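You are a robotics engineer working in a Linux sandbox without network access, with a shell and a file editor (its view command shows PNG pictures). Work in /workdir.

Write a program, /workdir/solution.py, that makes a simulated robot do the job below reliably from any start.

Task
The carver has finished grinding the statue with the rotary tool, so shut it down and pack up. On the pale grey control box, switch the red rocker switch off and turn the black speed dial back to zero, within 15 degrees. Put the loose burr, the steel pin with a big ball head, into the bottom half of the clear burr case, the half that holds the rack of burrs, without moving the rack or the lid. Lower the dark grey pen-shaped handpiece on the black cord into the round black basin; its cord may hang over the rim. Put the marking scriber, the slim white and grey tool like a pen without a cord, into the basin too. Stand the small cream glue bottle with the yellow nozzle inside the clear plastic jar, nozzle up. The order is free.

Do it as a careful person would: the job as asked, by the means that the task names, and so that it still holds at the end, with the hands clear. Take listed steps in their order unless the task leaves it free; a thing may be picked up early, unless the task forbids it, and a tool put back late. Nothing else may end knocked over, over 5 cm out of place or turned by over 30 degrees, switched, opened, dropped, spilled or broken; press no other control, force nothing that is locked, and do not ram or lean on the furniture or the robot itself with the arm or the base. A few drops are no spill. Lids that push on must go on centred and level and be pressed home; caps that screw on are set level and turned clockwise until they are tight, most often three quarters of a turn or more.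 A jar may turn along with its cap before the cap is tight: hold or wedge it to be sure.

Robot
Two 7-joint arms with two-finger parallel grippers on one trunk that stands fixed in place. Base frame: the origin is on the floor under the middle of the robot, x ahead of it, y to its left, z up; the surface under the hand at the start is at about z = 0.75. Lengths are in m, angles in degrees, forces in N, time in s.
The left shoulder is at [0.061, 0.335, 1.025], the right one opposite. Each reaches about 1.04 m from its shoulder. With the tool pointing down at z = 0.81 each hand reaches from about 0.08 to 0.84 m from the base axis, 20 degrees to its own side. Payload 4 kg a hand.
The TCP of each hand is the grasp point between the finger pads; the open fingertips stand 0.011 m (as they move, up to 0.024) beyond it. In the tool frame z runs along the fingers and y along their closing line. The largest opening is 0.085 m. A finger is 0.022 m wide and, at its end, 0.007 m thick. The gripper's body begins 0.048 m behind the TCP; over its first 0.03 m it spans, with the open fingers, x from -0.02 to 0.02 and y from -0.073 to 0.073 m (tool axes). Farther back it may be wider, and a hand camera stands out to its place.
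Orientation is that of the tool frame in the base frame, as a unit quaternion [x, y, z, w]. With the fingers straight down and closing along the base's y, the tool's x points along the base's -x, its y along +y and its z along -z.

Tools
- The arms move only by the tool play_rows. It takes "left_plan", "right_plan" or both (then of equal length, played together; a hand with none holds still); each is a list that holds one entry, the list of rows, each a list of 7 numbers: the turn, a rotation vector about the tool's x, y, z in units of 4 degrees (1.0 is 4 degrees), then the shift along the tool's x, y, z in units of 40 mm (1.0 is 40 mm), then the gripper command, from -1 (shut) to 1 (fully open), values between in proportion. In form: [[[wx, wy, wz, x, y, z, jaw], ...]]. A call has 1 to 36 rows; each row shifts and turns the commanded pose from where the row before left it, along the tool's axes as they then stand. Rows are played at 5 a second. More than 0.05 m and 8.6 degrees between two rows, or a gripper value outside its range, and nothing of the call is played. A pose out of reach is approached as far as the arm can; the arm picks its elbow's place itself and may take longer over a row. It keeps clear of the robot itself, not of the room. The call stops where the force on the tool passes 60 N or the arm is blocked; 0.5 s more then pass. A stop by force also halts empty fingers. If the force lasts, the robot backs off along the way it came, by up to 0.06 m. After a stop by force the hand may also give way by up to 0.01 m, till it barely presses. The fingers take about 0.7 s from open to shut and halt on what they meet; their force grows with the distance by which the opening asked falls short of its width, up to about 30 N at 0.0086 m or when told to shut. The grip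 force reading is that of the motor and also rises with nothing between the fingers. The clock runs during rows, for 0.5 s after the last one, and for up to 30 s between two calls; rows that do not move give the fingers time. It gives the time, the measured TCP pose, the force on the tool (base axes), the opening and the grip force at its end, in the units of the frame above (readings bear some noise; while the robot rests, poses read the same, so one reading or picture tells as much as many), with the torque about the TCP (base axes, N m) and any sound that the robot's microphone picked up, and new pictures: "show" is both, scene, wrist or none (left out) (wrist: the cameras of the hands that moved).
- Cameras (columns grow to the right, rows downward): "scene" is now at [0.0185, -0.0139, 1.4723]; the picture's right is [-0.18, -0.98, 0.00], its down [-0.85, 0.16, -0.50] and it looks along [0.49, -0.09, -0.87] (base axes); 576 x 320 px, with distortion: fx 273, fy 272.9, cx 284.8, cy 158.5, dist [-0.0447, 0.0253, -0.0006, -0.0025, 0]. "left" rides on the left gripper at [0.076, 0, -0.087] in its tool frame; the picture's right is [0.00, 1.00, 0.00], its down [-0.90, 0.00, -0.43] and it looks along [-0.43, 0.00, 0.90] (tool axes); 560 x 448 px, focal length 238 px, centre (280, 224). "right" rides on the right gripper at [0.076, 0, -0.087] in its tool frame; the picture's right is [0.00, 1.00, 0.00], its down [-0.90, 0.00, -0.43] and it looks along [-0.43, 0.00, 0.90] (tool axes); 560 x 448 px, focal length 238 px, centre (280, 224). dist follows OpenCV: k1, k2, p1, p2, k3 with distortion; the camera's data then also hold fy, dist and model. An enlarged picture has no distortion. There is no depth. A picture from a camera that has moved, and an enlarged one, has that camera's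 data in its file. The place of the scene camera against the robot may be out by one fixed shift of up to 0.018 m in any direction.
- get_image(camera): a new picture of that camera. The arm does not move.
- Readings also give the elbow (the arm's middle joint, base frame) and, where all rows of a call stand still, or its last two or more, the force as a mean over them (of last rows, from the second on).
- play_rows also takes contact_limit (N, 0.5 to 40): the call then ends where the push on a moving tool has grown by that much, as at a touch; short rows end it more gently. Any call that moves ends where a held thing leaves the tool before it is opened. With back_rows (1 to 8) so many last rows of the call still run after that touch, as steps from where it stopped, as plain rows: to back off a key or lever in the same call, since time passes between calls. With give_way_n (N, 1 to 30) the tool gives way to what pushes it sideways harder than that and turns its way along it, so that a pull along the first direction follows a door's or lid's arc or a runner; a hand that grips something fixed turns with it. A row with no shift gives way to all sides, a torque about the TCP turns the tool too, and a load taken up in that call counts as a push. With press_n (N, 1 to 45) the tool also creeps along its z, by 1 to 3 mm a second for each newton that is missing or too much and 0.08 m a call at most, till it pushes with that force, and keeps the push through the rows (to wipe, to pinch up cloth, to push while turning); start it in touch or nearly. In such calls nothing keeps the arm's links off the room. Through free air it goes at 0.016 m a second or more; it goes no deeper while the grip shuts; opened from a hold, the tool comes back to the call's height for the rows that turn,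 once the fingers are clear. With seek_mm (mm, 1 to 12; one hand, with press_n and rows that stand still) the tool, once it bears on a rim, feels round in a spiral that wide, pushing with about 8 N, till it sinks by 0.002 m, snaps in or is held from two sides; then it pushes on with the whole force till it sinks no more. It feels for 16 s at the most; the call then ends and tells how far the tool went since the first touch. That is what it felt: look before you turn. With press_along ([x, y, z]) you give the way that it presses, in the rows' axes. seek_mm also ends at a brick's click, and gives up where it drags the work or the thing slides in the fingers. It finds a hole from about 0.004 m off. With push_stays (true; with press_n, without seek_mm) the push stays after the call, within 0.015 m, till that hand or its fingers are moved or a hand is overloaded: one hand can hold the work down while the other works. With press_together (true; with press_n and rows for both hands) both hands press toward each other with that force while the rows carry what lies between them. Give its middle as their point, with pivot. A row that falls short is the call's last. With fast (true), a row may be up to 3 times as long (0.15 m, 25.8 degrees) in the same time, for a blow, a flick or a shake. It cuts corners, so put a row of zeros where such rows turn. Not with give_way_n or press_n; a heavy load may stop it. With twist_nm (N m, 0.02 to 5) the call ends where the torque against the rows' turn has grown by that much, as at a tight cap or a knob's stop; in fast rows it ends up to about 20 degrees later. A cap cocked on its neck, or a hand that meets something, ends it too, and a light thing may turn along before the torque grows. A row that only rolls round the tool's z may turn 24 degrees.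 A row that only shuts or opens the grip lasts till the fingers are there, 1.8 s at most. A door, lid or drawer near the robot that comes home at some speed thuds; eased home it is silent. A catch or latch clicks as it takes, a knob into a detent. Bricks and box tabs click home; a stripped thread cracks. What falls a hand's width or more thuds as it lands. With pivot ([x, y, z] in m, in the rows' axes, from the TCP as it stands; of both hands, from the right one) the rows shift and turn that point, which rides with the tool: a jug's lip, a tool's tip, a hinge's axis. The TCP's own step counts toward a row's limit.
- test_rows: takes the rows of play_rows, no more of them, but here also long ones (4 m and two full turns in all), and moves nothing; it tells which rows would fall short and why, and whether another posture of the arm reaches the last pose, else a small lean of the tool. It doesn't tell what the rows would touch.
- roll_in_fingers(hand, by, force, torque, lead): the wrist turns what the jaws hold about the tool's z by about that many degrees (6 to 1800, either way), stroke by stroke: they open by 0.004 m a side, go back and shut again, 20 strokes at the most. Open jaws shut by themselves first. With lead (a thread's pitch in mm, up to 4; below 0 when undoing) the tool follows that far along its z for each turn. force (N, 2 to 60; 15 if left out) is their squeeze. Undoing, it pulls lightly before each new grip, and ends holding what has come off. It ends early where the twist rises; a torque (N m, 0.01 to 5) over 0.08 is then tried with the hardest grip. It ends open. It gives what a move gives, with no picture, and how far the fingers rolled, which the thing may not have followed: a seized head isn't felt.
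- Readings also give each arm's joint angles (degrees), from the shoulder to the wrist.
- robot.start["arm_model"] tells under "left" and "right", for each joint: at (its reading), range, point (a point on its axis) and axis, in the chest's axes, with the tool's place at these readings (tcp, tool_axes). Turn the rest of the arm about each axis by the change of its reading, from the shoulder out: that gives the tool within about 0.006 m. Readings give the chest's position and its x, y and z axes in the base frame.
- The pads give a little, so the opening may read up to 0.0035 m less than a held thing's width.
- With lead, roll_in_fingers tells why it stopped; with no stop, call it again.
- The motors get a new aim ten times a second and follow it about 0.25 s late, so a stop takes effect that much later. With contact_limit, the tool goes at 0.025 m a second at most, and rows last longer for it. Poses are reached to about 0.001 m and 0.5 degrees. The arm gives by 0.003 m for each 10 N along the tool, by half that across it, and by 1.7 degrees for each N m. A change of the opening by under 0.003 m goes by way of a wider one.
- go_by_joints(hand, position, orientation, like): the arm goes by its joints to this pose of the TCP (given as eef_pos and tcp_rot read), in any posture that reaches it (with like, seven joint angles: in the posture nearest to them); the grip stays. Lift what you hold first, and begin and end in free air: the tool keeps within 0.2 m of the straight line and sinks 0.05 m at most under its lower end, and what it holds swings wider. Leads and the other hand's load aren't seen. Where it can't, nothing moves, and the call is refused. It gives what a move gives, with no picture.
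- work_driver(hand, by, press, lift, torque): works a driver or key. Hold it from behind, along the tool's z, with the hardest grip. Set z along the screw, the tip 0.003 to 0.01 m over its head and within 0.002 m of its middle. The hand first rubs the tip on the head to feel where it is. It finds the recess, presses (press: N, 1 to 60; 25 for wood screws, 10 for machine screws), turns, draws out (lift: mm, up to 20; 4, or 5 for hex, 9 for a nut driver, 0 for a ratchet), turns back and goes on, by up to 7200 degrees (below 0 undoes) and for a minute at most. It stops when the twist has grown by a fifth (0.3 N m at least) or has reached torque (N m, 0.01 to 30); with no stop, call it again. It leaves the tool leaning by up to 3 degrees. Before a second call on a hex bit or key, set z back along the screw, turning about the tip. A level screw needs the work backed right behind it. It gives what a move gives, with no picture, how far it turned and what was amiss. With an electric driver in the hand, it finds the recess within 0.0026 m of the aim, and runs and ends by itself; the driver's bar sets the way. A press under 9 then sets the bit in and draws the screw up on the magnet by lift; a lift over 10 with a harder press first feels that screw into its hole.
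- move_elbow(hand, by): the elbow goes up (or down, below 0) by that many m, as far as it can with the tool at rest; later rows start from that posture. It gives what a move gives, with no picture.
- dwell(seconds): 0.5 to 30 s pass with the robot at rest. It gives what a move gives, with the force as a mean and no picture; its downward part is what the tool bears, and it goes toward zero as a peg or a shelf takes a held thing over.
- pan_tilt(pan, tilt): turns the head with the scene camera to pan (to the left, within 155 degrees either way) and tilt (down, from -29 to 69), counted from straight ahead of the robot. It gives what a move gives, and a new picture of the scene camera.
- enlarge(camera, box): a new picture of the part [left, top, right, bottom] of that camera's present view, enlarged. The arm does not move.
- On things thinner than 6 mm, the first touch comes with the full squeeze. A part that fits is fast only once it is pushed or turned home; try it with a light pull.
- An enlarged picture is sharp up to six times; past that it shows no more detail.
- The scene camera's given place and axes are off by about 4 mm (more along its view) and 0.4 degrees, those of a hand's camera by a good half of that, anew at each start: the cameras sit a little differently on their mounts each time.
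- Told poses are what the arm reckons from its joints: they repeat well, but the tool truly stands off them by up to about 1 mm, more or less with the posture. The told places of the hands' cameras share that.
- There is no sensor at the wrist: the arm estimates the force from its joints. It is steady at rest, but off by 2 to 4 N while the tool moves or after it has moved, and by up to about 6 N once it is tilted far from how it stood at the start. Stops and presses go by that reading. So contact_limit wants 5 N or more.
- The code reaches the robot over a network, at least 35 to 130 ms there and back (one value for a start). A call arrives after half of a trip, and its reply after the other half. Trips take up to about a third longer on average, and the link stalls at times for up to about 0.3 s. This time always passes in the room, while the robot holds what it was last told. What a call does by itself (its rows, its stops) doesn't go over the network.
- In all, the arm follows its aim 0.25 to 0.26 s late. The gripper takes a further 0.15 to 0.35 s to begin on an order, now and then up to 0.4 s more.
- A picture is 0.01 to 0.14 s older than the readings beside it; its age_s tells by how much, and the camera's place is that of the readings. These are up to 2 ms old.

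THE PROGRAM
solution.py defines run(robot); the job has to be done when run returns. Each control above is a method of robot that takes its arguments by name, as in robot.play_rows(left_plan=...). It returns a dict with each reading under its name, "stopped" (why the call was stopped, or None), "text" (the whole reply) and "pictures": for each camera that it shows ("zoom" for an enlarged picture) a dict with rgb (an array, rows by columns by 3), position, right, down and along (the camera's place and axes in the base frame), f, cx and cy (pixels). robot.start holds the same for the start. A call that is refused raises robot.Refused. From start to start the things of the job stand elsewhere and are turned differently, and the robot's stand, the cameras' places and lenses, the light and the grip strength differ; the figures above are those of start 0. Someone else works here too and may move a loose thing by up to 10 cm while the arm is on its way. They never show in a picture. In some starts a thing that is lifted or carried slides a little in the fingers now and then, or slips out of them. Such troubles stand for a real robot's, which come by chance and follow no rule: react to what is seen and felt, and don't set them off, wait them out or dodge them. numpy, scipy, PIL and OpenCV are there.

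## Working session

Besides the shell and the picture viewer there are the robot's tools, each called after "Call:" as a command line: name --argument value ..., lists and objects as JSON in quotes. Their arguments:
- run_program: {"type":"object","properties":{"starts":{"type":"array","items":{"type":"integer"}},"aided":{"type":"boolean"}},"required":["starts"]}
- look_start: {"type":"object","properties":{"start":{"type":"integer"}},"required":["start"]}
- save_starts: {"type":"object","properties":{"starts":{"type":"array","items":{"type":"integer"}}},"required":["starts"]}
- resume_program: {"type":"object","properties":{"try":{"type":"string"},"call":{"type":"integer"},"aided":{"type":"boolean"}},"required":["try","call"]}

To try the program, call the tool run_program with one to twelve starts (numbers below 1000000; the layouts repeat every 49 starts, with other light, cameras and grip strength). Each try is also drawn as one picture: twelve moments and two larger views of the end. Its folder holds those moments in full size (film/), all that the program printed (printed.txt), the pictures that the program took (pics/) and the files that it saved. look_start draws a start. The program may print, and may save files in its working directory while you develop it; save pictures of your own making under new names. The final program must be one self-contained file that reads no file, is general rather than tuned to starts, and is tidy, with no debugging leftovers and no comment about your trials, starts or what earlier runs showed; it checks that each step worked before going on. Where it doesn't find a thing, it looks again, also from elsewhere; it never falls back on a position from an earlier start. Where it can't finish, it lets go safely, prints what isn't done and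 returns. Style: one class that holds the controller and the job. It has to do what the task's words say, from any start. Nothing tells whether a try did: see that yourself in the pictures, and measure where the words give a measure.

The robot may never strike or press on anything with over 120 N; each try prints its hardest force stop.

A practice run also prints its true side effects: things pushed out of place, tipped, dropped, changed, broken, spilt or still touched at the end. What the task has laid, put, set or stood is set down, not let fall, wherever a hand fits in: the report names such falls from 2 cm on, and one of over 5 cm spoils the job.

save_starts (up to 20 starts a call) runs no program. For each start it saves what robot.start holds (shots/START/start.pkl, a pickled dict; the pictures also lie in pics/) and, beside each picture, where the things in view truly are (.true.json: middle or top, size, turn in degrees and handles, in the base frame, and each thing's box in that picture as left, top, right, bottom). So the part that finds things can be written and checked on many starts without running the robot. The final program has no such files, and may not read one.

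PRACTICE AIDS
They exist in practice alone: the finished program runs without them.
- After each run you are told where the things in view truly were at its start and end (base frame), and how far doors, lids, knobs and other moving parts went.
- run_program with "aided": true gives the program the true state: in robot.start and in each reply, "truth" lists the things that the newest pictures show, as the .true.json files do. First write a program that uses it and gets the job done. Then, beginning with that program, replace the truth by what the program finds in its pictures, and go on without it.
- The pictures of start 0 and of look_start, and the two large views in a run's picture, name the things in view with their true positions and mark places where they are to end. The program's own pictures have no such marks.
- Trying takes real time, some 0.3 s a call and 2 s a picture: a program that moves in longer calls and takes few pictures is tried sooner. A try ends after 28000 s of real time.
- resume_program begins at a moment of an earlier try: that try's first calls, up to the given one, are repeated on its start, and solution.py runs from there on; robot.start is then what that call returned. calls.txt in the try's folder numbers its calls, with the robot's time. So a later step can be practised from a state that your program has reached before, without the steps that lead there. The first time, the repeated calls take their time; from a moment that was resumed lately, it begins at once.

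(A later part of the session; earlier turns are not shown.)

```bash
cd /workdir; cat > dev/summ.py <<'E'
import json,pickle,sys,glob,os
import numpy as np
ids=sorted(int(os.path.basename(d)) for d in glob.glob('shots/*'))
def things(i):
    T={}
    for c in ['scene','left','right']:
        for t in json.load(open(f'shots/{i}/pics/000_{c}.true.json'))['things']:
            k=t['name']+('_top' if 'top' in t else '')
            T[k]=t
    return T
if __name__=='__main__':
  for i in ids:
    T=things(i)
    s=pickle.load(open(f'shots/{i}/start.pkl','rb'))
    def f(n,y=True):
        t=T.get(n)
        if not t: return 'None'
        c=t.get('centre',t.get('top'))
        return '%4d %4d'%(c[0]*1000,c[1]*1000)+(' %4d'%t['yaw'] if y else '')
    print('%2d'%i,'sw',f('power switch',0),'|br',f('round burr'),'|cs',f('burr case_top'),'|hp',f('rotary handpiece'),'|sc',f('marking scriber'),'|gl',f('glue bottle',0),'|jar',f('plastic jar',0),'|bs',f('black rubber basin',0),T['black rubber basin_top']['top'][2])
E
python3 dev/summ.py; python3 - <<'E'
import pickle
for i in range(0,49,5):
    s=pickle.load(open(f'/workdir/shots/{i}/start.pkl','rb'))
    print(i,s['left_eef_pos'],s['right_eef_pos'],s['chest position'],s['head pan, tilt'],s['pictures']['scene']['position'],s['pictures']['left']['f'],s['pictures']['scene']['f'])
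E
```

```text
 0 sw  739 -316 |br  386 -390  -90 |cs  300 -291   -4 |hp  676  231  126 |sc  506  213   98 |gl  233  228 |jar  400  270 |bs  340  -10 0.754
 1 sw  739 -266 |br  386 -340  -90 |cs  265 -246  -66 |hp  676  281  126 |sc  506  263   98 |gl  230  259 |jar  400  320 |bs  340   40 0.754
 2 sw  739 -316 |br  386 -390  -90 |cs  345 -241   84 |hp  676  231  126 |sc  506  213   98 |gl  381  354 |jar  400  270 |bs  340  -10 0.754
 3 sw  789 -266 |br  436 -340  -90 |cs  402 -208  -76 |hp  726  281  126 |sc  556  263   98 |gl  278  303 |jar  450  320 |bs  390   40 0.754
 4 sw  739 -266 |br  386 -340  -90 |cs  224 -191  -85 |hp  676  281  126 |sc  506  263   98 |gl  313  232 |jar  400  320 |bs  340   40 0.754
 5 sw  789 -216 |br  436 -290  -90 |cs  288 -237   -5 |hp  727  331  126 |sc  556  313   98 |gl  285  293 |jar  450  370 |bs  390   90 0.754
 6 sw  739 -316 |br  386 -390  -90 |cs  267 -188    8 |hp  676  231  126 |sc  506  213   98 |gl  308  414 |jar  400  270 |bs  340  -10 0.754
 7 sw  789 -266 |br  436 -340  -90 |cs  332 -177  -57 |hp  726  281  126 |sc  556  263   98 |gl  323  492 |jar  450  320 |bs  390   40 0.754
 8 sw  739 -266 |br  386 -340  -90 |cs  345 -239  -85 |hp  676  281  126 |sc  506  263   98 |gl  290  366 |jar  400  320 |bs  340   40 0.754
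 9 sw  789 -266 |br  436 -340  -90 |cs  304 -189  129 |hp  726  281  126 |sc  556  263   98 |gl  383  236 |jar  450  320 |bs None 0.754
10 sw  739 -216 |br  386 -290  -90 |cs  341 -199  -44 |hp  677  331  126 |sc  506  313   98 |gl  225  437 |jar  400  370 |bs None 0.754
11 sw  739 -266 |br  386 -340  -90 |cs  314 -202  123 |hp  676  281  126 |sc  506  263   98 |gl  361  459 |jar  400  320 |bs  340   40 0.754
12 sw  739 -266 |br  386 -340  -90 |cs  252 -178  -30 |hp  676  281  126 |sc  506  263   98 |gl  215  281 |jar  400  320 |bs  340   40 0.754
13 sw  739 -266 |br  386 -340  -90 |cs  283 -143    6 |hp  676  281  126 |sc  506  263   98 |gl  298  431 |jar  400  320 |bs  340   40 0.754
14 sw  739 -316 |br  386 -390  -90 |cs  301 -220 -104 |hp  676  231  126 |sc  506  213   98 |gl  234  346 |jar  400  270 |bs  340  -10 0.754
15 sw  739 -266 |br  386 -340  -90 |cs  250 -269   27 |hp  676  281  126 |sc  506  263   98 |gl  299  288 |jar  400  320 |bs  340   40 0.754
16 sw  739 -216 |br  386 -290  -90 |cs  273 -222  146 |hp  677  331  126 |sc  506  313   98 |gl  387  262 |jar  400  370 |bs  340   90 0.754
17 sw  739 -316 |br  386 -390  -90 |cs  261 -223   99 |hp  676  231  126 |sc  506  213   98 |gl  197  198 |jar  400  270 |bs  340  -10 0.754
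18 sw  789 -266 |br  436 -340  -90 |cs  342 -284  -95 |hp  726  281  126 |sc  556  263   98 |gl  438  447 |jar  450  320 |bs  390   40 0.754
19 sw  789 -316 |br  436 -390  -90 |cs  306 -259   20 |hp  726  231  126 |sc  556  213   98 |gl  290  149 |jar  450  270 |bs  390  -10 0.754
20 sw  739 -266 |br  386 -340  -90 |cs  343 -151  -30 |hp  676  281  126 |sc  506  263   98 |gl  219  433 |jar  400  320 |bs  340   40 0.754
21 sw  739 -266 |br  386 -340  -90 |cs  268 -214  108 |hp  676  281  126 |sc  506  263   98 |gl  311  423 |jar  400  320 |bs  340   40 0.754
22 sw  739 -216 |br  386 -290  -90 |cs  251 -134  172 |hp  677  331  126 |sc  506  313   98 |gl  202  247 |jar  400  370 |bs  340   90 0.754
23 sw  789 -266 |br  436 -340  -90 |cs  389 -246 -165 |hp  726  281  126 |sc  556  263   98 |gl  357  332 |jar  450  320 |bs  390   40 0.754
24 sw  789 -316 |br  436 -390  -90 |cs  414 -257  178 |hp  726  231  126 |sc  556  213   98 |gl  297  301 |jar  450  270 |bs  390  -10 0.754
25 sw  739 -266 |br  386 -340  -87 |cs  270 -255   26 |hp  676  281  126 |sc  506  263   98 |gl  265  309 |jar  400  320 |bs  340   40 0.754
26 sw  739 -266 |br  386 -340  -90 |cs  255 -170  177 |hp  676  281  126 |sc  506  263   98 |gl  387  224 |jar  400  320 |bs  340   40 0.754
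27 sw  739 -216 |br  386 -290  -90 |cs  248 -107 -120 |hp  677  331  126 |sc  506  313   98 |gl  230  377 |jar  400  370 |bs  340   90 0.754
28 sw  739 -316 |br  386 -390  -90 |cs  386 -274 -128 |hp  676  231  126 |sc  506  213   98 |gl  231  264 |jar  400  270 |bs  340  -10 0.754
29 sw  739 -266 |br  386 -340  -90 |cs  268 -290  162 |hp  676  281  126 |sc  506  263   98 |gl  260  465 |jar  400  320 |bs  340   40 0.754
30 sw  739 -266 |br  386 -340  -90 |cs  301 -207   85 |hp  676  281  126 |sc  506  263   98 |gl  236  206 |jar  400  320 |bs  340   40 0.754
31 sw  789 -266 |br  436 -340  -90 |cs  296 -274  170 |hp  726  281  126 |sc  556  263   98 |gl  313  289 |jar  450  320 |bs  390   40 0.754
32 sw  739 -316 |br  386 -390  -90 |cs  350 -257  -11 |hp  676  231  126 |sc  506  213   98 |gl  229  228 |jar  400  270 |bs  340  -10 0.754
33 sw  739 -216 |br  386 -290  -90 |cs  362 -120  122 |hp  677  331  126 |sc  506  313   98 |gl  269  414 |jar  400  370 |bs  340   90 0.754
34 sw  789 -316 |br  436 -390  -90 |cs  392 -266  -30 |hp  726  231  126 |sc  556  213   98 |gl  314  442 |jar  450  270 |bs  390  -10 0.754
35 sw  739 -216 |br  386 -290  -90 |cs  318 -154 -100 |hp  677  331  126 |sc  506  313   98 |gl  395  449 |jar  400  370 |bs  340   90 0.754
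36 sw  739 -216 |br  386 -290  -90 |cs  277 -169   14 |hp  677  331  126 |sc  506  313   98 |gl  385  457 |jar  400  370 |bs  340   90 0.754
37 sw  739 -316 |br  386 -390  -90 |cs  346 -302   99 |hp  676  231  126 |sc  506  213   98 |gl  275  322 |jar  400  270 |bs  340  -10 0.754
38 sw  739 -266 |br  386 -340  -90 |cs  290 -234  110 |hp  676  281  126 |sc  506  263   98 |gl  295  219 |jar  400  320 |bs  340   40 0.754
39 sw  739 -266 |br  386 -340  -90 |cs  318 -252  105 |hp  676  281  126 |sc  506  263   98 |gl  304  351 |jar  400  320 |bs  340   40 0.754
40 sw None |br  486 -340  -90 |cs  332 -216   77 |hp  776  281  126 |sc  606  263   98 |gl  320  340 |jar  500  320 |bs  440   40 0.754
41 sw  789 -316 |br  436 -390  -90 |cs  410 -207  129 |hp  726  231  126 |sc  556  213   98 |gl  336  318 |jar None |bs None 0.754
42 sw  739 -266 |br  386 -340  -90 |cs  295 -194  -99 |hp  676  281  126 |sc  506  263   98 |gl  293  322 |jar  400  320 |bs  340   40 0.754
43 sw  739 -266 |br  386 -340  -90 |cs  299 -229  -76 |hp  676  281  126 |sc  506  263   98 |gl  386  214 |jar  400  320 |bs  340   40 0.754
44 sw  739 -266 |br  386 -340  -90 |cs  384 -164  -46 |hp  676  281  126 |sc  506  263   98 |gl  291  325 |jar  400  320 |bs  340   40 0.754
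45 sw  739 -266 |br  386 -340  -90 |cs  241 -194  108 |hp  676  281  126 |sc  506  263   98 |gl  308  335 |jar  400  320 |bs  340   40 0.754
46 sw  839 -266 |br  486 -340  -90 |cs  325 -161  113 |hp  776  281  126 |sc  606  263   98 |gl  299  323 |jar  500  320 |bs None 0.754
47 sw  739 -216 |br  386 -290  -90 |cs  231 -163 -107 |hp  677  331  126 |sc  506  313   98 |gl  219  311 |jar  400  370 |bs  340   90 0.754
48 sw  739 -216 |br  386 -290  -90 |cs  340 -203 -164 |hp  677  331  126 |sc  506  313   98 |gl  368  270 |jar  400  370 |bs  340   90 0.754
0 [0.4475, 0.1049, 1.0789] [0.2851, -0.5931, 1.0778] [0.0001, -0.0002, 1.0248] [-10.6, 60.3] [ 0.0185 -0.0139  1.4723] 237.7 273.0
5 [0.3822, 0.2543, 1.1407] [0.3322, -0.5476, 1.0568] [0.0, -0.0001, 1.0248] [9.9, 56.7] [0.0237 0.0139 1.4773] 237.7 228.8
10 [0.5096, 0.3665, 1.1005] [0.4427, -0.608, 1.0673] [0.0, -0.0001, 1.0249] [24.7, 61.2] [0.0117 0.0312 1.4711] 237.7 250.5
15 [0.4139, 0.1996, 1.099] [0.4353, -0.1474, 1.1245] [-0.0002, -0.0001, 1.0247] [-0.7, 62.5] [ 1.6600e-02 -9.0000e-04  1.4695e+00] 237.7 229.7
20 [0.4853, 0.2438, 1.0534] [0.3257, -0.555, 1.0847] [0.0001, -0.0, 1.0249] [15.6, 58.8] [0.0191 0.021  1.4743] 237.7 241.8
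25 [0.423, 0.1788, 1.0967] [0.315, -0.5679, 1.0505] [0.0001, 0.0001, 1.0248] [-2.9, 61.3] [ 0.0183 -0.0038  1.471 ] 237.7 257.2
30 [0.4842, 0.2469, 1.0452] [0.3105, -0.571, 1.1166] [-0.0, 0.0002, 1.0249] [-16.3, 55.7] [ 0.0229 -0.0231  1.4787] 237.7 238.2
35 [0.4764, 0.2618, 1.0779] [0.4461, -0.6046, 1.0832] [0.0002, 0.0001, 1.0249] [14.2, 54.3] [0.0254 0.0206 1.4806] 237.7 231.3
40 [0.4058, 0.2165, 1.1142] [0.4102, -0.6481, 1.0479] [-0.0001, -0.0, 1.0248] [1.8, 58.5] [0.0224 0.0024 1.4748] 237.7 222.0
45 [0.4767, 0.2612, 1.0506] [0.3192, -0.5629, 1.1049] [-0.0, 0.0001, 1.0247] [17.9, 62.3] [0.0133 0.0225 1.4697] 237.7 256.9
```

```bash
cd /workdir; cat > dev/mont.py <<'E'
import sys,cv2,numpy as np
def mont(files,cols,out,scale=1.0,labels=None):
    ims=[cv2.imread(f) if isinstance(f,str) else f for f in files]
    ims=[cv2.resize(i,None,fx=scale,fy=scale,interpolation=cv2.INTER_CUBIC if scale>1 else cv2.INTER_AREA) for i in ims]
    h=max(i.shape[0] for i in ims); w=max(i.shape[1] for i in ims)
    rows=(len(ims)+cols-1)//cols
    M=np.zeros((rows*h,cols*w,3),np.uint8)
    for k,i in enumerate(ims):
        r,c=divmod(k,cols); M[r*h:r*h+i.shape[0],c*w:c*w+i.shape[1]]=i
        if labels: cv2.putText(M,str(labels[k]),(c*w+3,r*h+14),0,0.5,(0,255,255),1,cv2.LINE_AA)
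    cv2.imwrite(out,M)
if __name__=='__main__':
    mont(sys.argv[4:],int(sys.argv[2]),sys.argv[1],float(sys.argv[3]),[f[-22:] for f in sys.argv[4:]])
E
python3 dev/mont.py view/a.png 1 2.5 shots/0/pics/000_scene.png; python3 dev/mont.py view/b.png 3 1 shots/{1,2,3,4,5,6,7,8,9,10,11,12}/pics/000_scene.png
```

```text
(no output)
```

View /workdir/view/a.png

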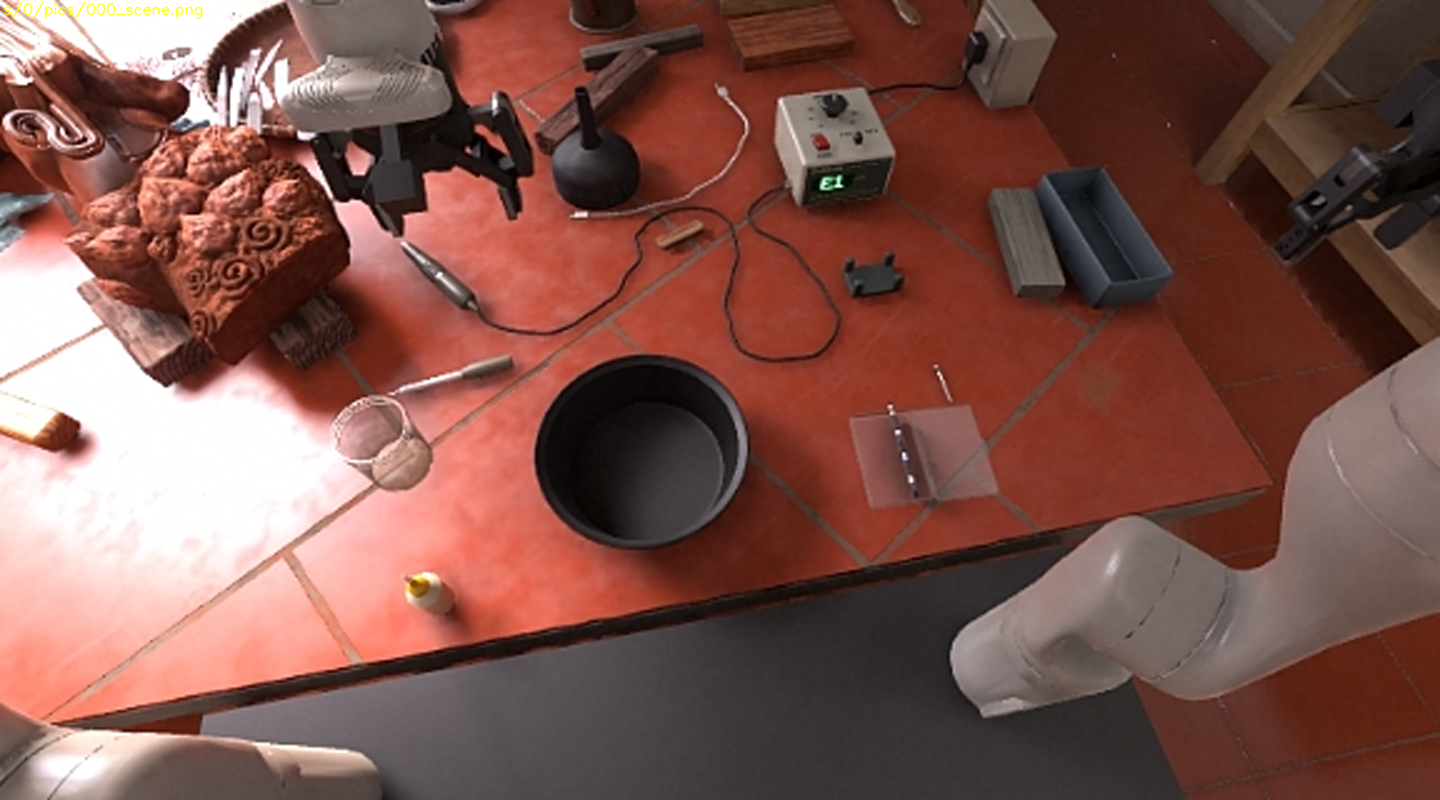

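View /workdir/view/b.png

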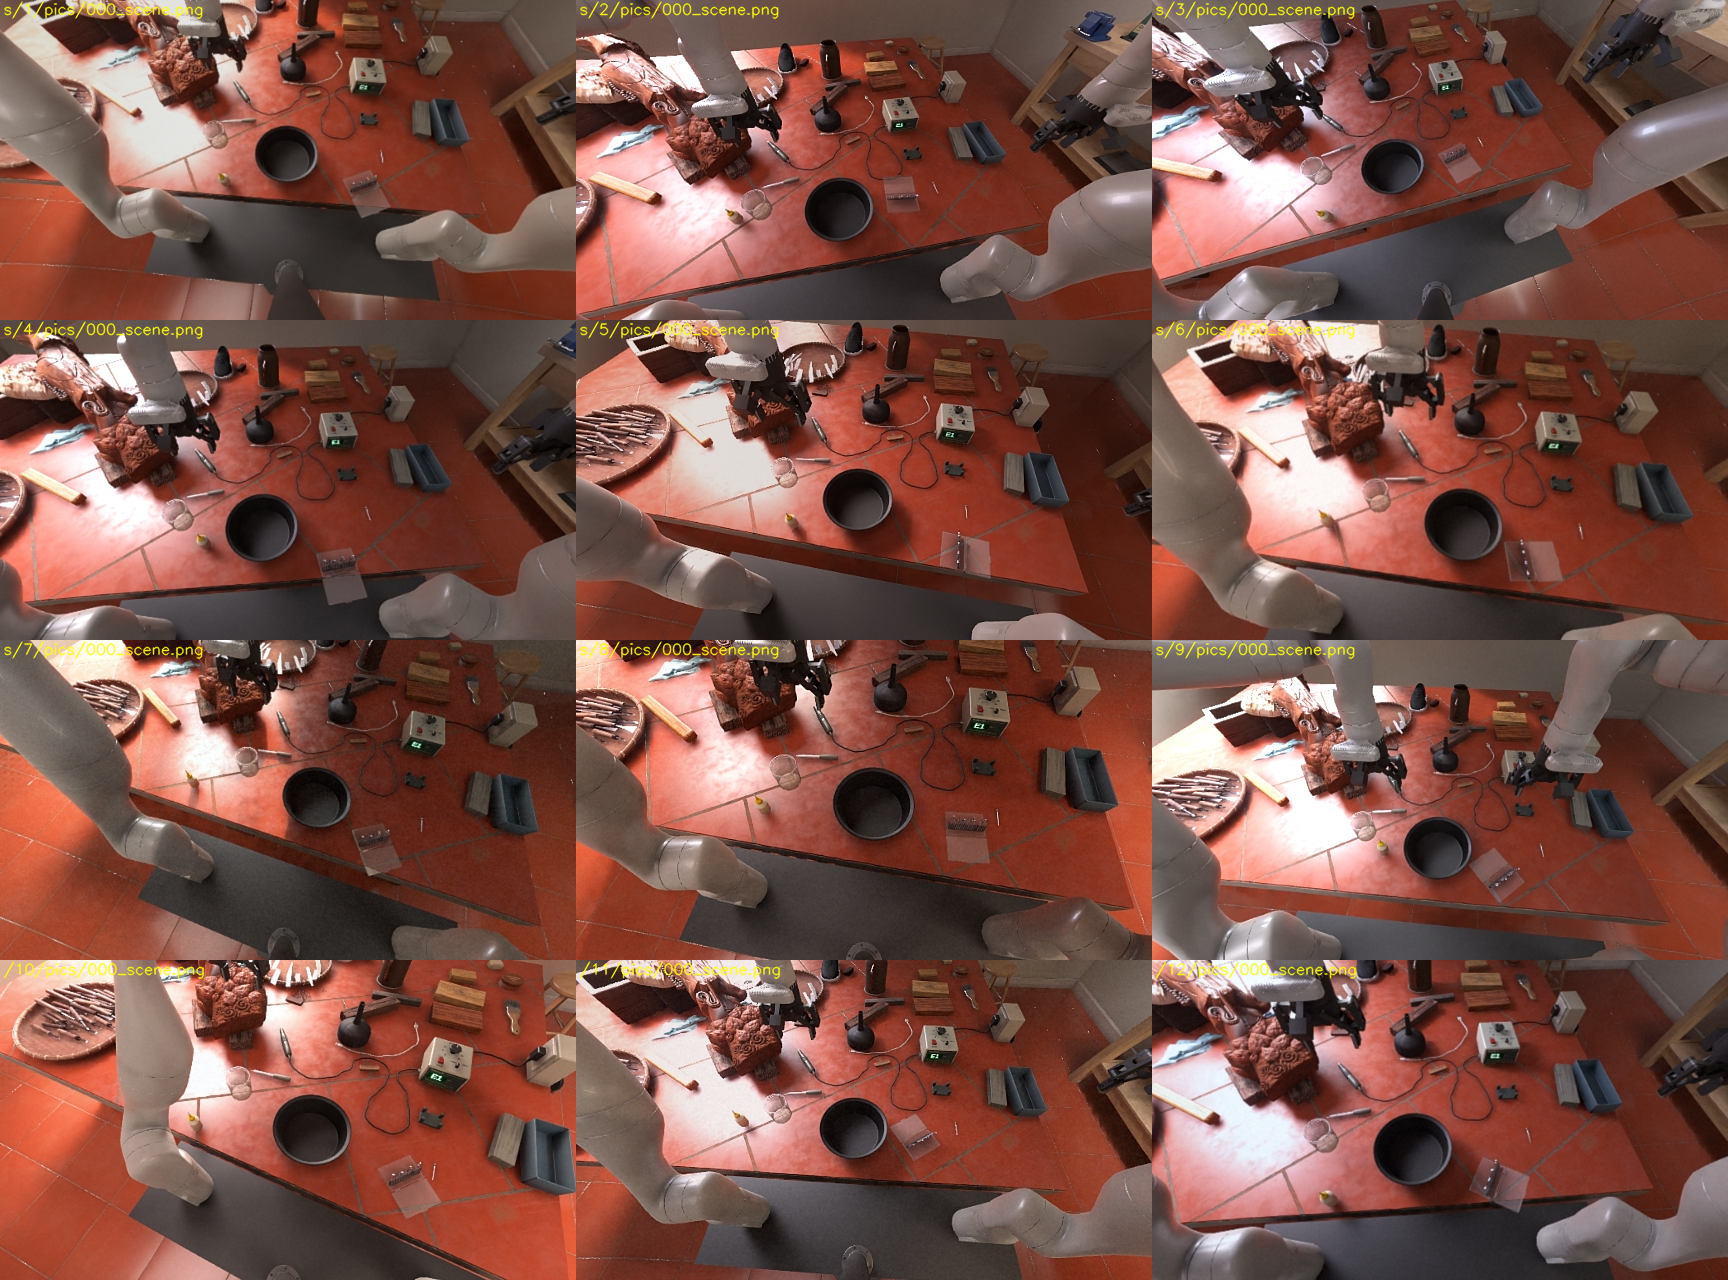

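```bash
cd /workdir; cat > dev/base.py <<'E'
import numpy as np, cv2, pickle
from scipy.spatial.transform import Rotation as Rot

def down(yaw=0.0, lean=0.0):
    """tool pointing down; yaw about base z; lean>0 tips the fingers toward the tool's -x"""
    R0 = np.diag([-1.0, 1.0, -1.0])
    return Rot.from_euler('z', yaw, degrees=True).as_matrix() @ R0 @ Rot.from_euler('y', -lean, degrees=True).as_matrix()

class B:
    def __init__(s, robot):
        s.r = robot; s.last = robot.start; s.jaw = {h: float(np.clip(robot.start[h+'_grip_width']/0.0425-1,-1,1)) for h in ('left','right')}
        s.T = {}
        s.note(robot.start)
    def note(s, rep):
        s.last = {**s.last, **rep}
        for t in s.truth_list(rep):
            s.T[t['name'] + ('_top' if 'top' in t else '')] = t
        return rep
    def truth_list(s, rep):
        t = rep.get('truth')
        if t is None: return []
        if isinstance(t, dict): t = t.get('things', [])
        return t
    def pose(s, h):
        return np.array(s.last[h + '_eef_pos'], float), Rot.from_quat(s.last[h + '_tcp_rot']).as_matrix()
    def rows(s, p0, R0, p1, R1, jaw, step=0.045, turn=8.0):
        rv = Rot.from_matrix(R0.T @ R1).as_rotvec()
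        n = int(max(1, np.ceil(np.linalg.norm(p1 - p0) / step), np.ceil(np.degrees(np.linalg.norm(rv)) / turn)))
        out = []
        for k in range(n):
            Rk = R0 @ Rot.from_rotvec(rv * k / n).as_matrix()
            out.append([*(np.degrees(rv) / n / 4), *(Rk.T @ (p1 - p0) / n / 0.04), jaw])
        return [[float(x) for x in r] for r in out]
    def move(s, h, p=None, R=None, width=None, step=0.045, turn=8.0, hold=0, **kw):
        p0, R0 = s.pose(h)
        p = p0 if p is None else np.array(p, float); R = R0 if R is None else R
        if width is not None: s.jaw[h] = float(np.clip(width / 0.0425 - 1, -1, 1))
        rows = s.rows(p0, R0, p, R, s.jaw[h], step, turn) + [[0]*6+[s.jaw[h]]]*hold
        while rows:
            rep = s.note(s.r.play_rows(**{h + '_plan': [rows[:36]]}, **kw)); rows = rows[36:]
            if rep['stopped']: break
        p1, R1 = s.pose(h)
        print(f"t={rep['time_s']} {h} -> {np.round(p,4)} err {np.round((p1-p)*1000,1)} {np.degrees(Rot.from_matrix(R1.T@R).magnitude()):.1f}deg F {rep[h+'_wrist_force']} w {rep[h+'_grip_width']} g {rep[h+'_grasp_force']} q {rep[h+'_joint angles']} stop {rep['stopped']}")
        return rep
    def pic(s, cam):
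        return s.note(s.r.get_image(camera=cam))['pictures'][cam]
    def zoom(s, cam, box):
        return s.note(s.r.enlarge(camera=cam, box=[int(round(b)) for b in box]))['pictures']['zoom']
    def proj(s, pic, P):
        d = np.asarray(P, float) - pic['position']
        z = d @ pic['along']
        return np.stack([pic['cx'] + pic['f'] * (d @ pic['right']) / z, pic['cy'] + pic['f'] * (d @ pic['down']) / z], -1)
    def zoom_at(s, cam, pic, P, half):
        u, v = s.proj(pic, P); H, W = pic['rgb'].shape[:2]
        hw, hh = half, half*H/W
        u = np.clip(u, hw, W-hw); v = np.clip(v, hh, H-hh)
        return s.zoom(cam, [u-hw, v-hh, u+hw, v+hh])
    def look(s, h, P, dist, R):
        """camera axis through P"""
        cam = np.array([0.076, 0, -0.087]); al = np.array([-0.43, 0, 0.9028])
        return s.move(h, np.array(P) - R @ (cam + al * dist), R)
E
cat dev/base.py > solution.py; cat >> solution.py <<'E'

def run(robot):
    b = B(robot); T = b.T
    print(type(robot.start['truth']), list(T))
    sw = np.array(T['power switch']['centre']); dl = np.array(T['speed dial']['centre'])
    cs = np.array(T['burr case_top']['top']); br = np.array(T['round burr']['centre'])
    hp = np.array(T['rotary handpiece']['centre']); sc = np.array(T['marking scriber']['centre'])
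    gl = np.array(T['glue bottle']['centre']); jar = np.array(T['plastic jar']['centre'])
    b.look('right', br, 0.22, down(0)); p = b.pic('right'); z = b.zoom_at('right', p, br, 50)
    print({k: (v if k != 'rgb' else v.shape) for k, v in z.items()})
    print(b.last['text'])
    b.look('right', cs, 0.25, down(0)); p = b.pic('right'); b.zoom_at('right', p, cs, 100)
    b.look('right', cs, 0.25, down(90)); p = b.pic('right'); b.zoom_at('right', p, cs, 100)
    b.look('right', cs, 0.25, down(-90)); p = b.pic('right'); b.zoom_at('right', p, cs, 100)
    b.move('right', [0.5,-0.35,1.0], down(0))
    m = (sw + dl) / 2
    b.look('right', m, 0.22, down(0)); p = b.pic('right'); b.zoom_at('right', p, m, 90); b.zoom_at('right', p, sw, 40); b.zoom_at('right', p, dl, 50)
    b.look('left', hp, 0.28, down(0)); p = b.pic('left'); b.zoom_at('left', p, hp, 100)
    b.look('left', sc, 0.28, down(0)); p = b.pic('left'); b.zoom_at('left', p, sc, 100)
    b.look('left', jar, 0.28, down(0)); p = b.pic('left'); b.zoom_at('left', p, jar, 100)
    b.look('left', gl, 0.28, down(0)); p = b.pic('left'); b.zoom_at('left', p, gl, 100)
    p = b.pic('scene'); 
    for P in (gl, jar, cs, br, sw): b.zoom_at('scene', p, P, 48)
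E
```

```text
(no output)
```

Call:
run_program --starts '[0]' --aided true

```text
start 0: the program ran to its end; ended at 29 s after 36 calls; force stops 0; side effects: none; picture: runs/004_start0/film.png
truly, at the start (base frame, m): power switch middle [0.739, -0.316, 0.842], turned to 14.0 degrees (shut -14.0, open 14.0); speed dial middle [0.799, -0.35, 0.853], turned to 150.0 degrees (shut 0.0, open 270.0); round burr middle [0.386, -0.39, 0.753], turned -90.0 degrees; burr case top [0.3, -0.291, 0.754], turned -4.0 degrees; rotary handpiece middle [0.676, 0.231, 0.763], turned 126.0 degrees; black rubber basin top [0.34, -0.01, 0.754], turned -90.0 degrees; marking scriber middle [0.506, 0.213, 0.759], turned 98.0 degrees; glue bottle middle [0.233, 0.228, 0.799], turned -176.0 degrees; plastic jar top [0.4, 0.27, 0.753], turned -90.0 degrees; plastic jar middle [0.4, 0.27, 0.797], turned -90.0 degrees; black rubber basin middle [0.34, -0.01, 0.786], turned -90.0 degrees; burr case lid middle [0.295, -0.368, 0.753], turned to 180.0 degrees (shut 0.0, open 180.0); collet ring middle [0.676, 0.231, 0.763], turned to -0.0 degrees (shut 0.0, open 60.0); drum burr middle [0.308, -0.3, 0.781], turned -4.0 degrees; flame burr middle [0.331, -0.302, 0.781], turned -4.0 degrees; cone burr middle [0.268, -0.297, 0.781], turned -4.0 degrees
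truly, at the end (base frame, m): power switch middle [0.739, -0.316, 0.842], turned to 14.0 degrees (shut -14.0, open 14.0); speed dial middle [0.799, -0.35, 0.853], turned to 150.0 degrees (shut 0.0, open 270.0); burr case top [0.3, -0.291, 0.754], turned -4.0 degrees; rotary handpiece middle [0.676, 0.231, 0.763], turned 126.0 degrees; black rubber basin top [0.34, -0.01, 0.754], turned -90.0 degrees; marking scriber middle [0.506, 0.213, 0.759], turned 98.0 degrees; glue bottle middle [0.233, 0.228, 0.799], turned -176.0 degrees; plastic jar top [0.4, 0.27, 0.753], turned -90.0 degrees; direction switch middle [0.736, -0.368, 0.845], slid to 0.0 (shut 0.0, open 0.016); motor control box middle [0.78, -0.35, 0.794], turned -90.0 degrees; plastic jar middle [0.4, 0.27, 0.797], turned -90.0 degrees; handpiece rest middle [0.56, -0.35, 0.765], turned -90.0 degrees; white charging cable middle [0.822, -0.157, 0.752]; pale stick offcut middle [0.686, -0.108, 0.756], turned -68.0 degrees; motor control box cord middle [0.918, -0.505, 0.758]; handpiece cord middle [0.609, -0.129, 0.753]
truly, parts that move: power switch turns from -14 (shut) to 14 (open) degrees: 14 at the start, 14 to 14 on the way, 14 at the end; speed dial turns from 0 (shut) to 270 (open) degrees: 150 at the start, 150 to 150 on the way, 150 at the end; burr case lid turns from 0 (shut) to 180 (open) degrees: 180 at the start, 180 to 180 on the way, 180 at the end; collet ring turns from 0 (shut) to 60 (open) degrees: -0 at the start, -0 to -0 on the way, -0 at the end; direction switch slides from 0 (shut) to 16 (open) mm: 0 at the start, 0 to 0 on the way, 0 at the end
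<class 'list'> ['power switch', 'speed dial', 'round burr', 'burr case_top', 'rotary handpiece', 'black rubber basin_top', 'marking scriber', 'glue bottle', 'plastic jar_top', 'plastic jar', 'black rubber basin', 'burr case lid', 'collet ring', 'drum burr', 'flame burr', 'cone burr']
t=2.1 right -> [ 0.3674 -0.39    0.8646] err [ 0.   0.2 -0.7] 0.1deg F [-0.5, -0.3, 0.1] w 0.0851 g 0.0 q [-18.6, 18.0, -9.2, 125.7, 4.8, 36.7, -174.0] stop None
{'position': array([ 0.2912, -0.3886,  0.9515]), 'right': array([-2.e-04,  1.e+00,  6.e-04]), 'down': array([ 9.028e-01, -1.000e-04,  4.300e-01]), 'along': array([ 4.300e-01,  6.000e-04, -9.028e-01]), 'f': 1331.2, 'cx': 291.2, 'cy': 224.0, 'age_s': 0.035, 'rgb': (448, 560, 3)}
5.60 times; it has an f, cx and cy of its own
t=5.2 right -> [ 0.2685 -0.291   0.8927] err [0.4 0.4 0. ] 0.0deg F [0.7, 0.4, -0.3] w 0.0851 g 0.0 q [96.7, 5.7, 94.6, 140.6, -8.8, 40.2, -175.4] stop None
t=8.4 right -> [ 0.3    -0.3225  0.8927] err [ 0.2 -0.4  0.4] 0.1deg F [0.2, -0.9, -1.1] w 0.0851 g 0.1 q [58.3, 7.6, 63.5, 136.2, -10.2, 40.9, -77.3] stop None
t=13.8 right -> [ 0.3    -0.2595  0.8927] err [-1.6 -3.5 -0.1] 4.3deg F [0.1, 1.0, 1.4] w 0.0851 g 0.1 q [58.3, 84.1, 139.0, 135.5, -47.6, 117.3, -175.3] stop None
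t=16.8 right -> [ 0.5  -0.35  1.  ] err [0.6 0.4 0.3] 0.3deg F [0.4, -0.4, -0.2] w 0.0851 g 0.1 q [43.9, 55.3, 103.5, 91.5, -54.2, 100.4, -124.9] stop None
t=19.3 right -> [ 0.7504 -0.333   0.9591] err [-0.1 -0.   0.1] 0.3deg F [-0.2, 0.4, 0.7] w 0.0851 g 0.0 q [6.4, 68.3, 78.6, 13.4, -73.8, 108.4, -172.4] stop None
t=22.3 left -> [0.6316 0.231  0.9288] err [-0.5 -0.3  0.8] 0.2deg F [0.3, -2.4, -1.1] w 0.0851 g 0.0 q [0.0, 43.7, -20.1, 65.9, 14.3, 72.7, 161.0] stop None
t=24.7 left -> [0.4616 0.213  0.9248] err [ 1.2 -0.1 -1.2] 0.2deg F [0.9, -1.1, -0.7] w 0.0851 g 0.1 q [-0.2, 24.5, -22.5, 101.7, 11.0, 55.8, 153.4] stop None
t=26.1 left -> [0.3556 0.27   0.9628] err [-1.2 -0.2  1.3] 0.6deg F [1.9, -0.2, 0.8] w 0.0851 g 0.0 q [-11.2, 5.8, -24.6, 117.5, 3.0, 56.8, 164.7] stop None
t=27.7 left -> [0.1886 0.228  0.9648] err [ 0.6  0.3 -0.4] 0.5deg F [0.9, -2.5, 0.8] w 0.0851 g 0.2 q [-4.0, -17.2, -30.1, 134.0, -9.2, 61.3, 159.5] stop None
```

```bash
cd /workdir; ls runs/004_start0 runs/004_start0/pics; cat runs/004_start0/calls.txt | cut -c1-150 | head -50
```

```text
runs/004_start0:
calls.txt
film
film.png
pics
printed.txt
solution.py

runs/004_start0/pics:
000_left.json
000_left.png
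000_right.json
000_right.png
000_scene.json
000_scene.png
002_right.json
002_right.png
003_zoom.json
003_zoom.png
006_right.json
006_right.png
007_zoom.json
007_zoom.png
009_right.json
009_right.png
010_zoom.json
010_zoom.png
013_right.json
013_right.png
014_zoom.json
014_zoom.png
018_right.json
018_right.png
019_zoom.json
019_zoom.png
020_zoom.json
020_zoom.png
021_zoom.json
021_zoom.png
023_left.json
023_left.png
024_zoom.json
024_zoom.png
027_left.json
027_left.png
028_zoom.json
028_zoom.png
030_left.json
030_left.png
031_zoom.json
031_zoom.png
033_left.json
033_left.png
034_zoom.json
034_zoom.png
035_scene.json
035_scene.png
036_zoom.json
036_zoom.png
037_zoom.json
037_zoom.png
038_zoom.json
038_zoom.png
039_zoom.json
039_zoom.png
040_zoom.json
040_zoom.png
1 2.1 s play_rows
2 2.2 s get_image
3 2.3 s enlarge
4 5.2 s play_rows
5 5.2 s get_image
6 5.4 s enlarge
7 8.4 s play_rows
8 8.5 s get_image
9 8.6 s enlarge
10 13.8 s play_rows
11 13.9 s get_image
12 14.0 s enlarge
13 16.8 s play_rows
14 19.3 s play_rows
15 19.4 s get_image
16 19.6 s enlarge
17 19.7 s enlarge
18 19.8 s enlarge
19 22.3 s play_rows
20 22.4 s get_image
21 22.5 s enlarge
22 24.7 s play_rows
23 24.8 s get_image
24 24.9 s enlarge
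25 26.1 s play_rows
26 26.2 s get_image
27 26.3 s enlarge
28 27.7 s play_rows
29 27.8 s get_image
30 27.9 s enlarge
31 28.0 s get_image
32 28.1 s enlarge
33 28.2 s enlarge
34 28.3 s enlarge
35 28.4 s enlarge
36 28.5 s enlarge
```

View /workdir/runs/004_start0/film.png

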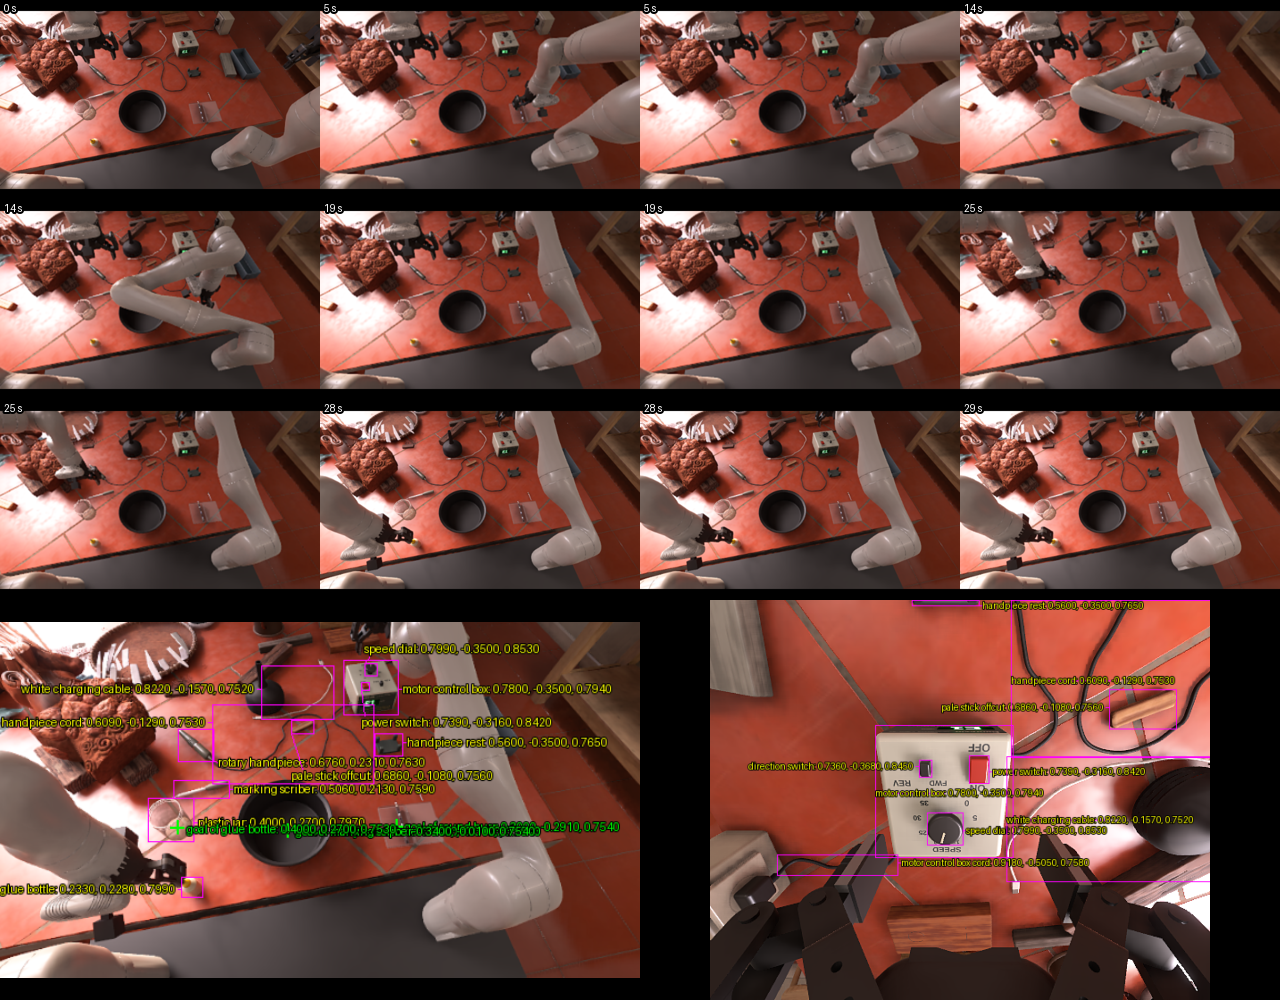

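```bash
cd /workdir; P=runs/004_start0/pics; python3 dev/mont.py view/a.png 3 1 $P/002_right.png $P/003_zoom.png $P/006_right.png $P/007_zoom.png $P/010_zoom.png $P/014_zoom.png $P/019_zoom.png $P/020_zoom.png $P/021_zoom.png;  python3 dev/mont.py view/b.png 3 1 $P/023_left.png $P/024_zoom.png $P/028_zoom.png $P/031_zoom.png $P/034_zoom.png $P/036_zoom.png $P/037_zoom.png $P/038_zoom.png $P/039_zoom.png
```

```text
(no output)
```

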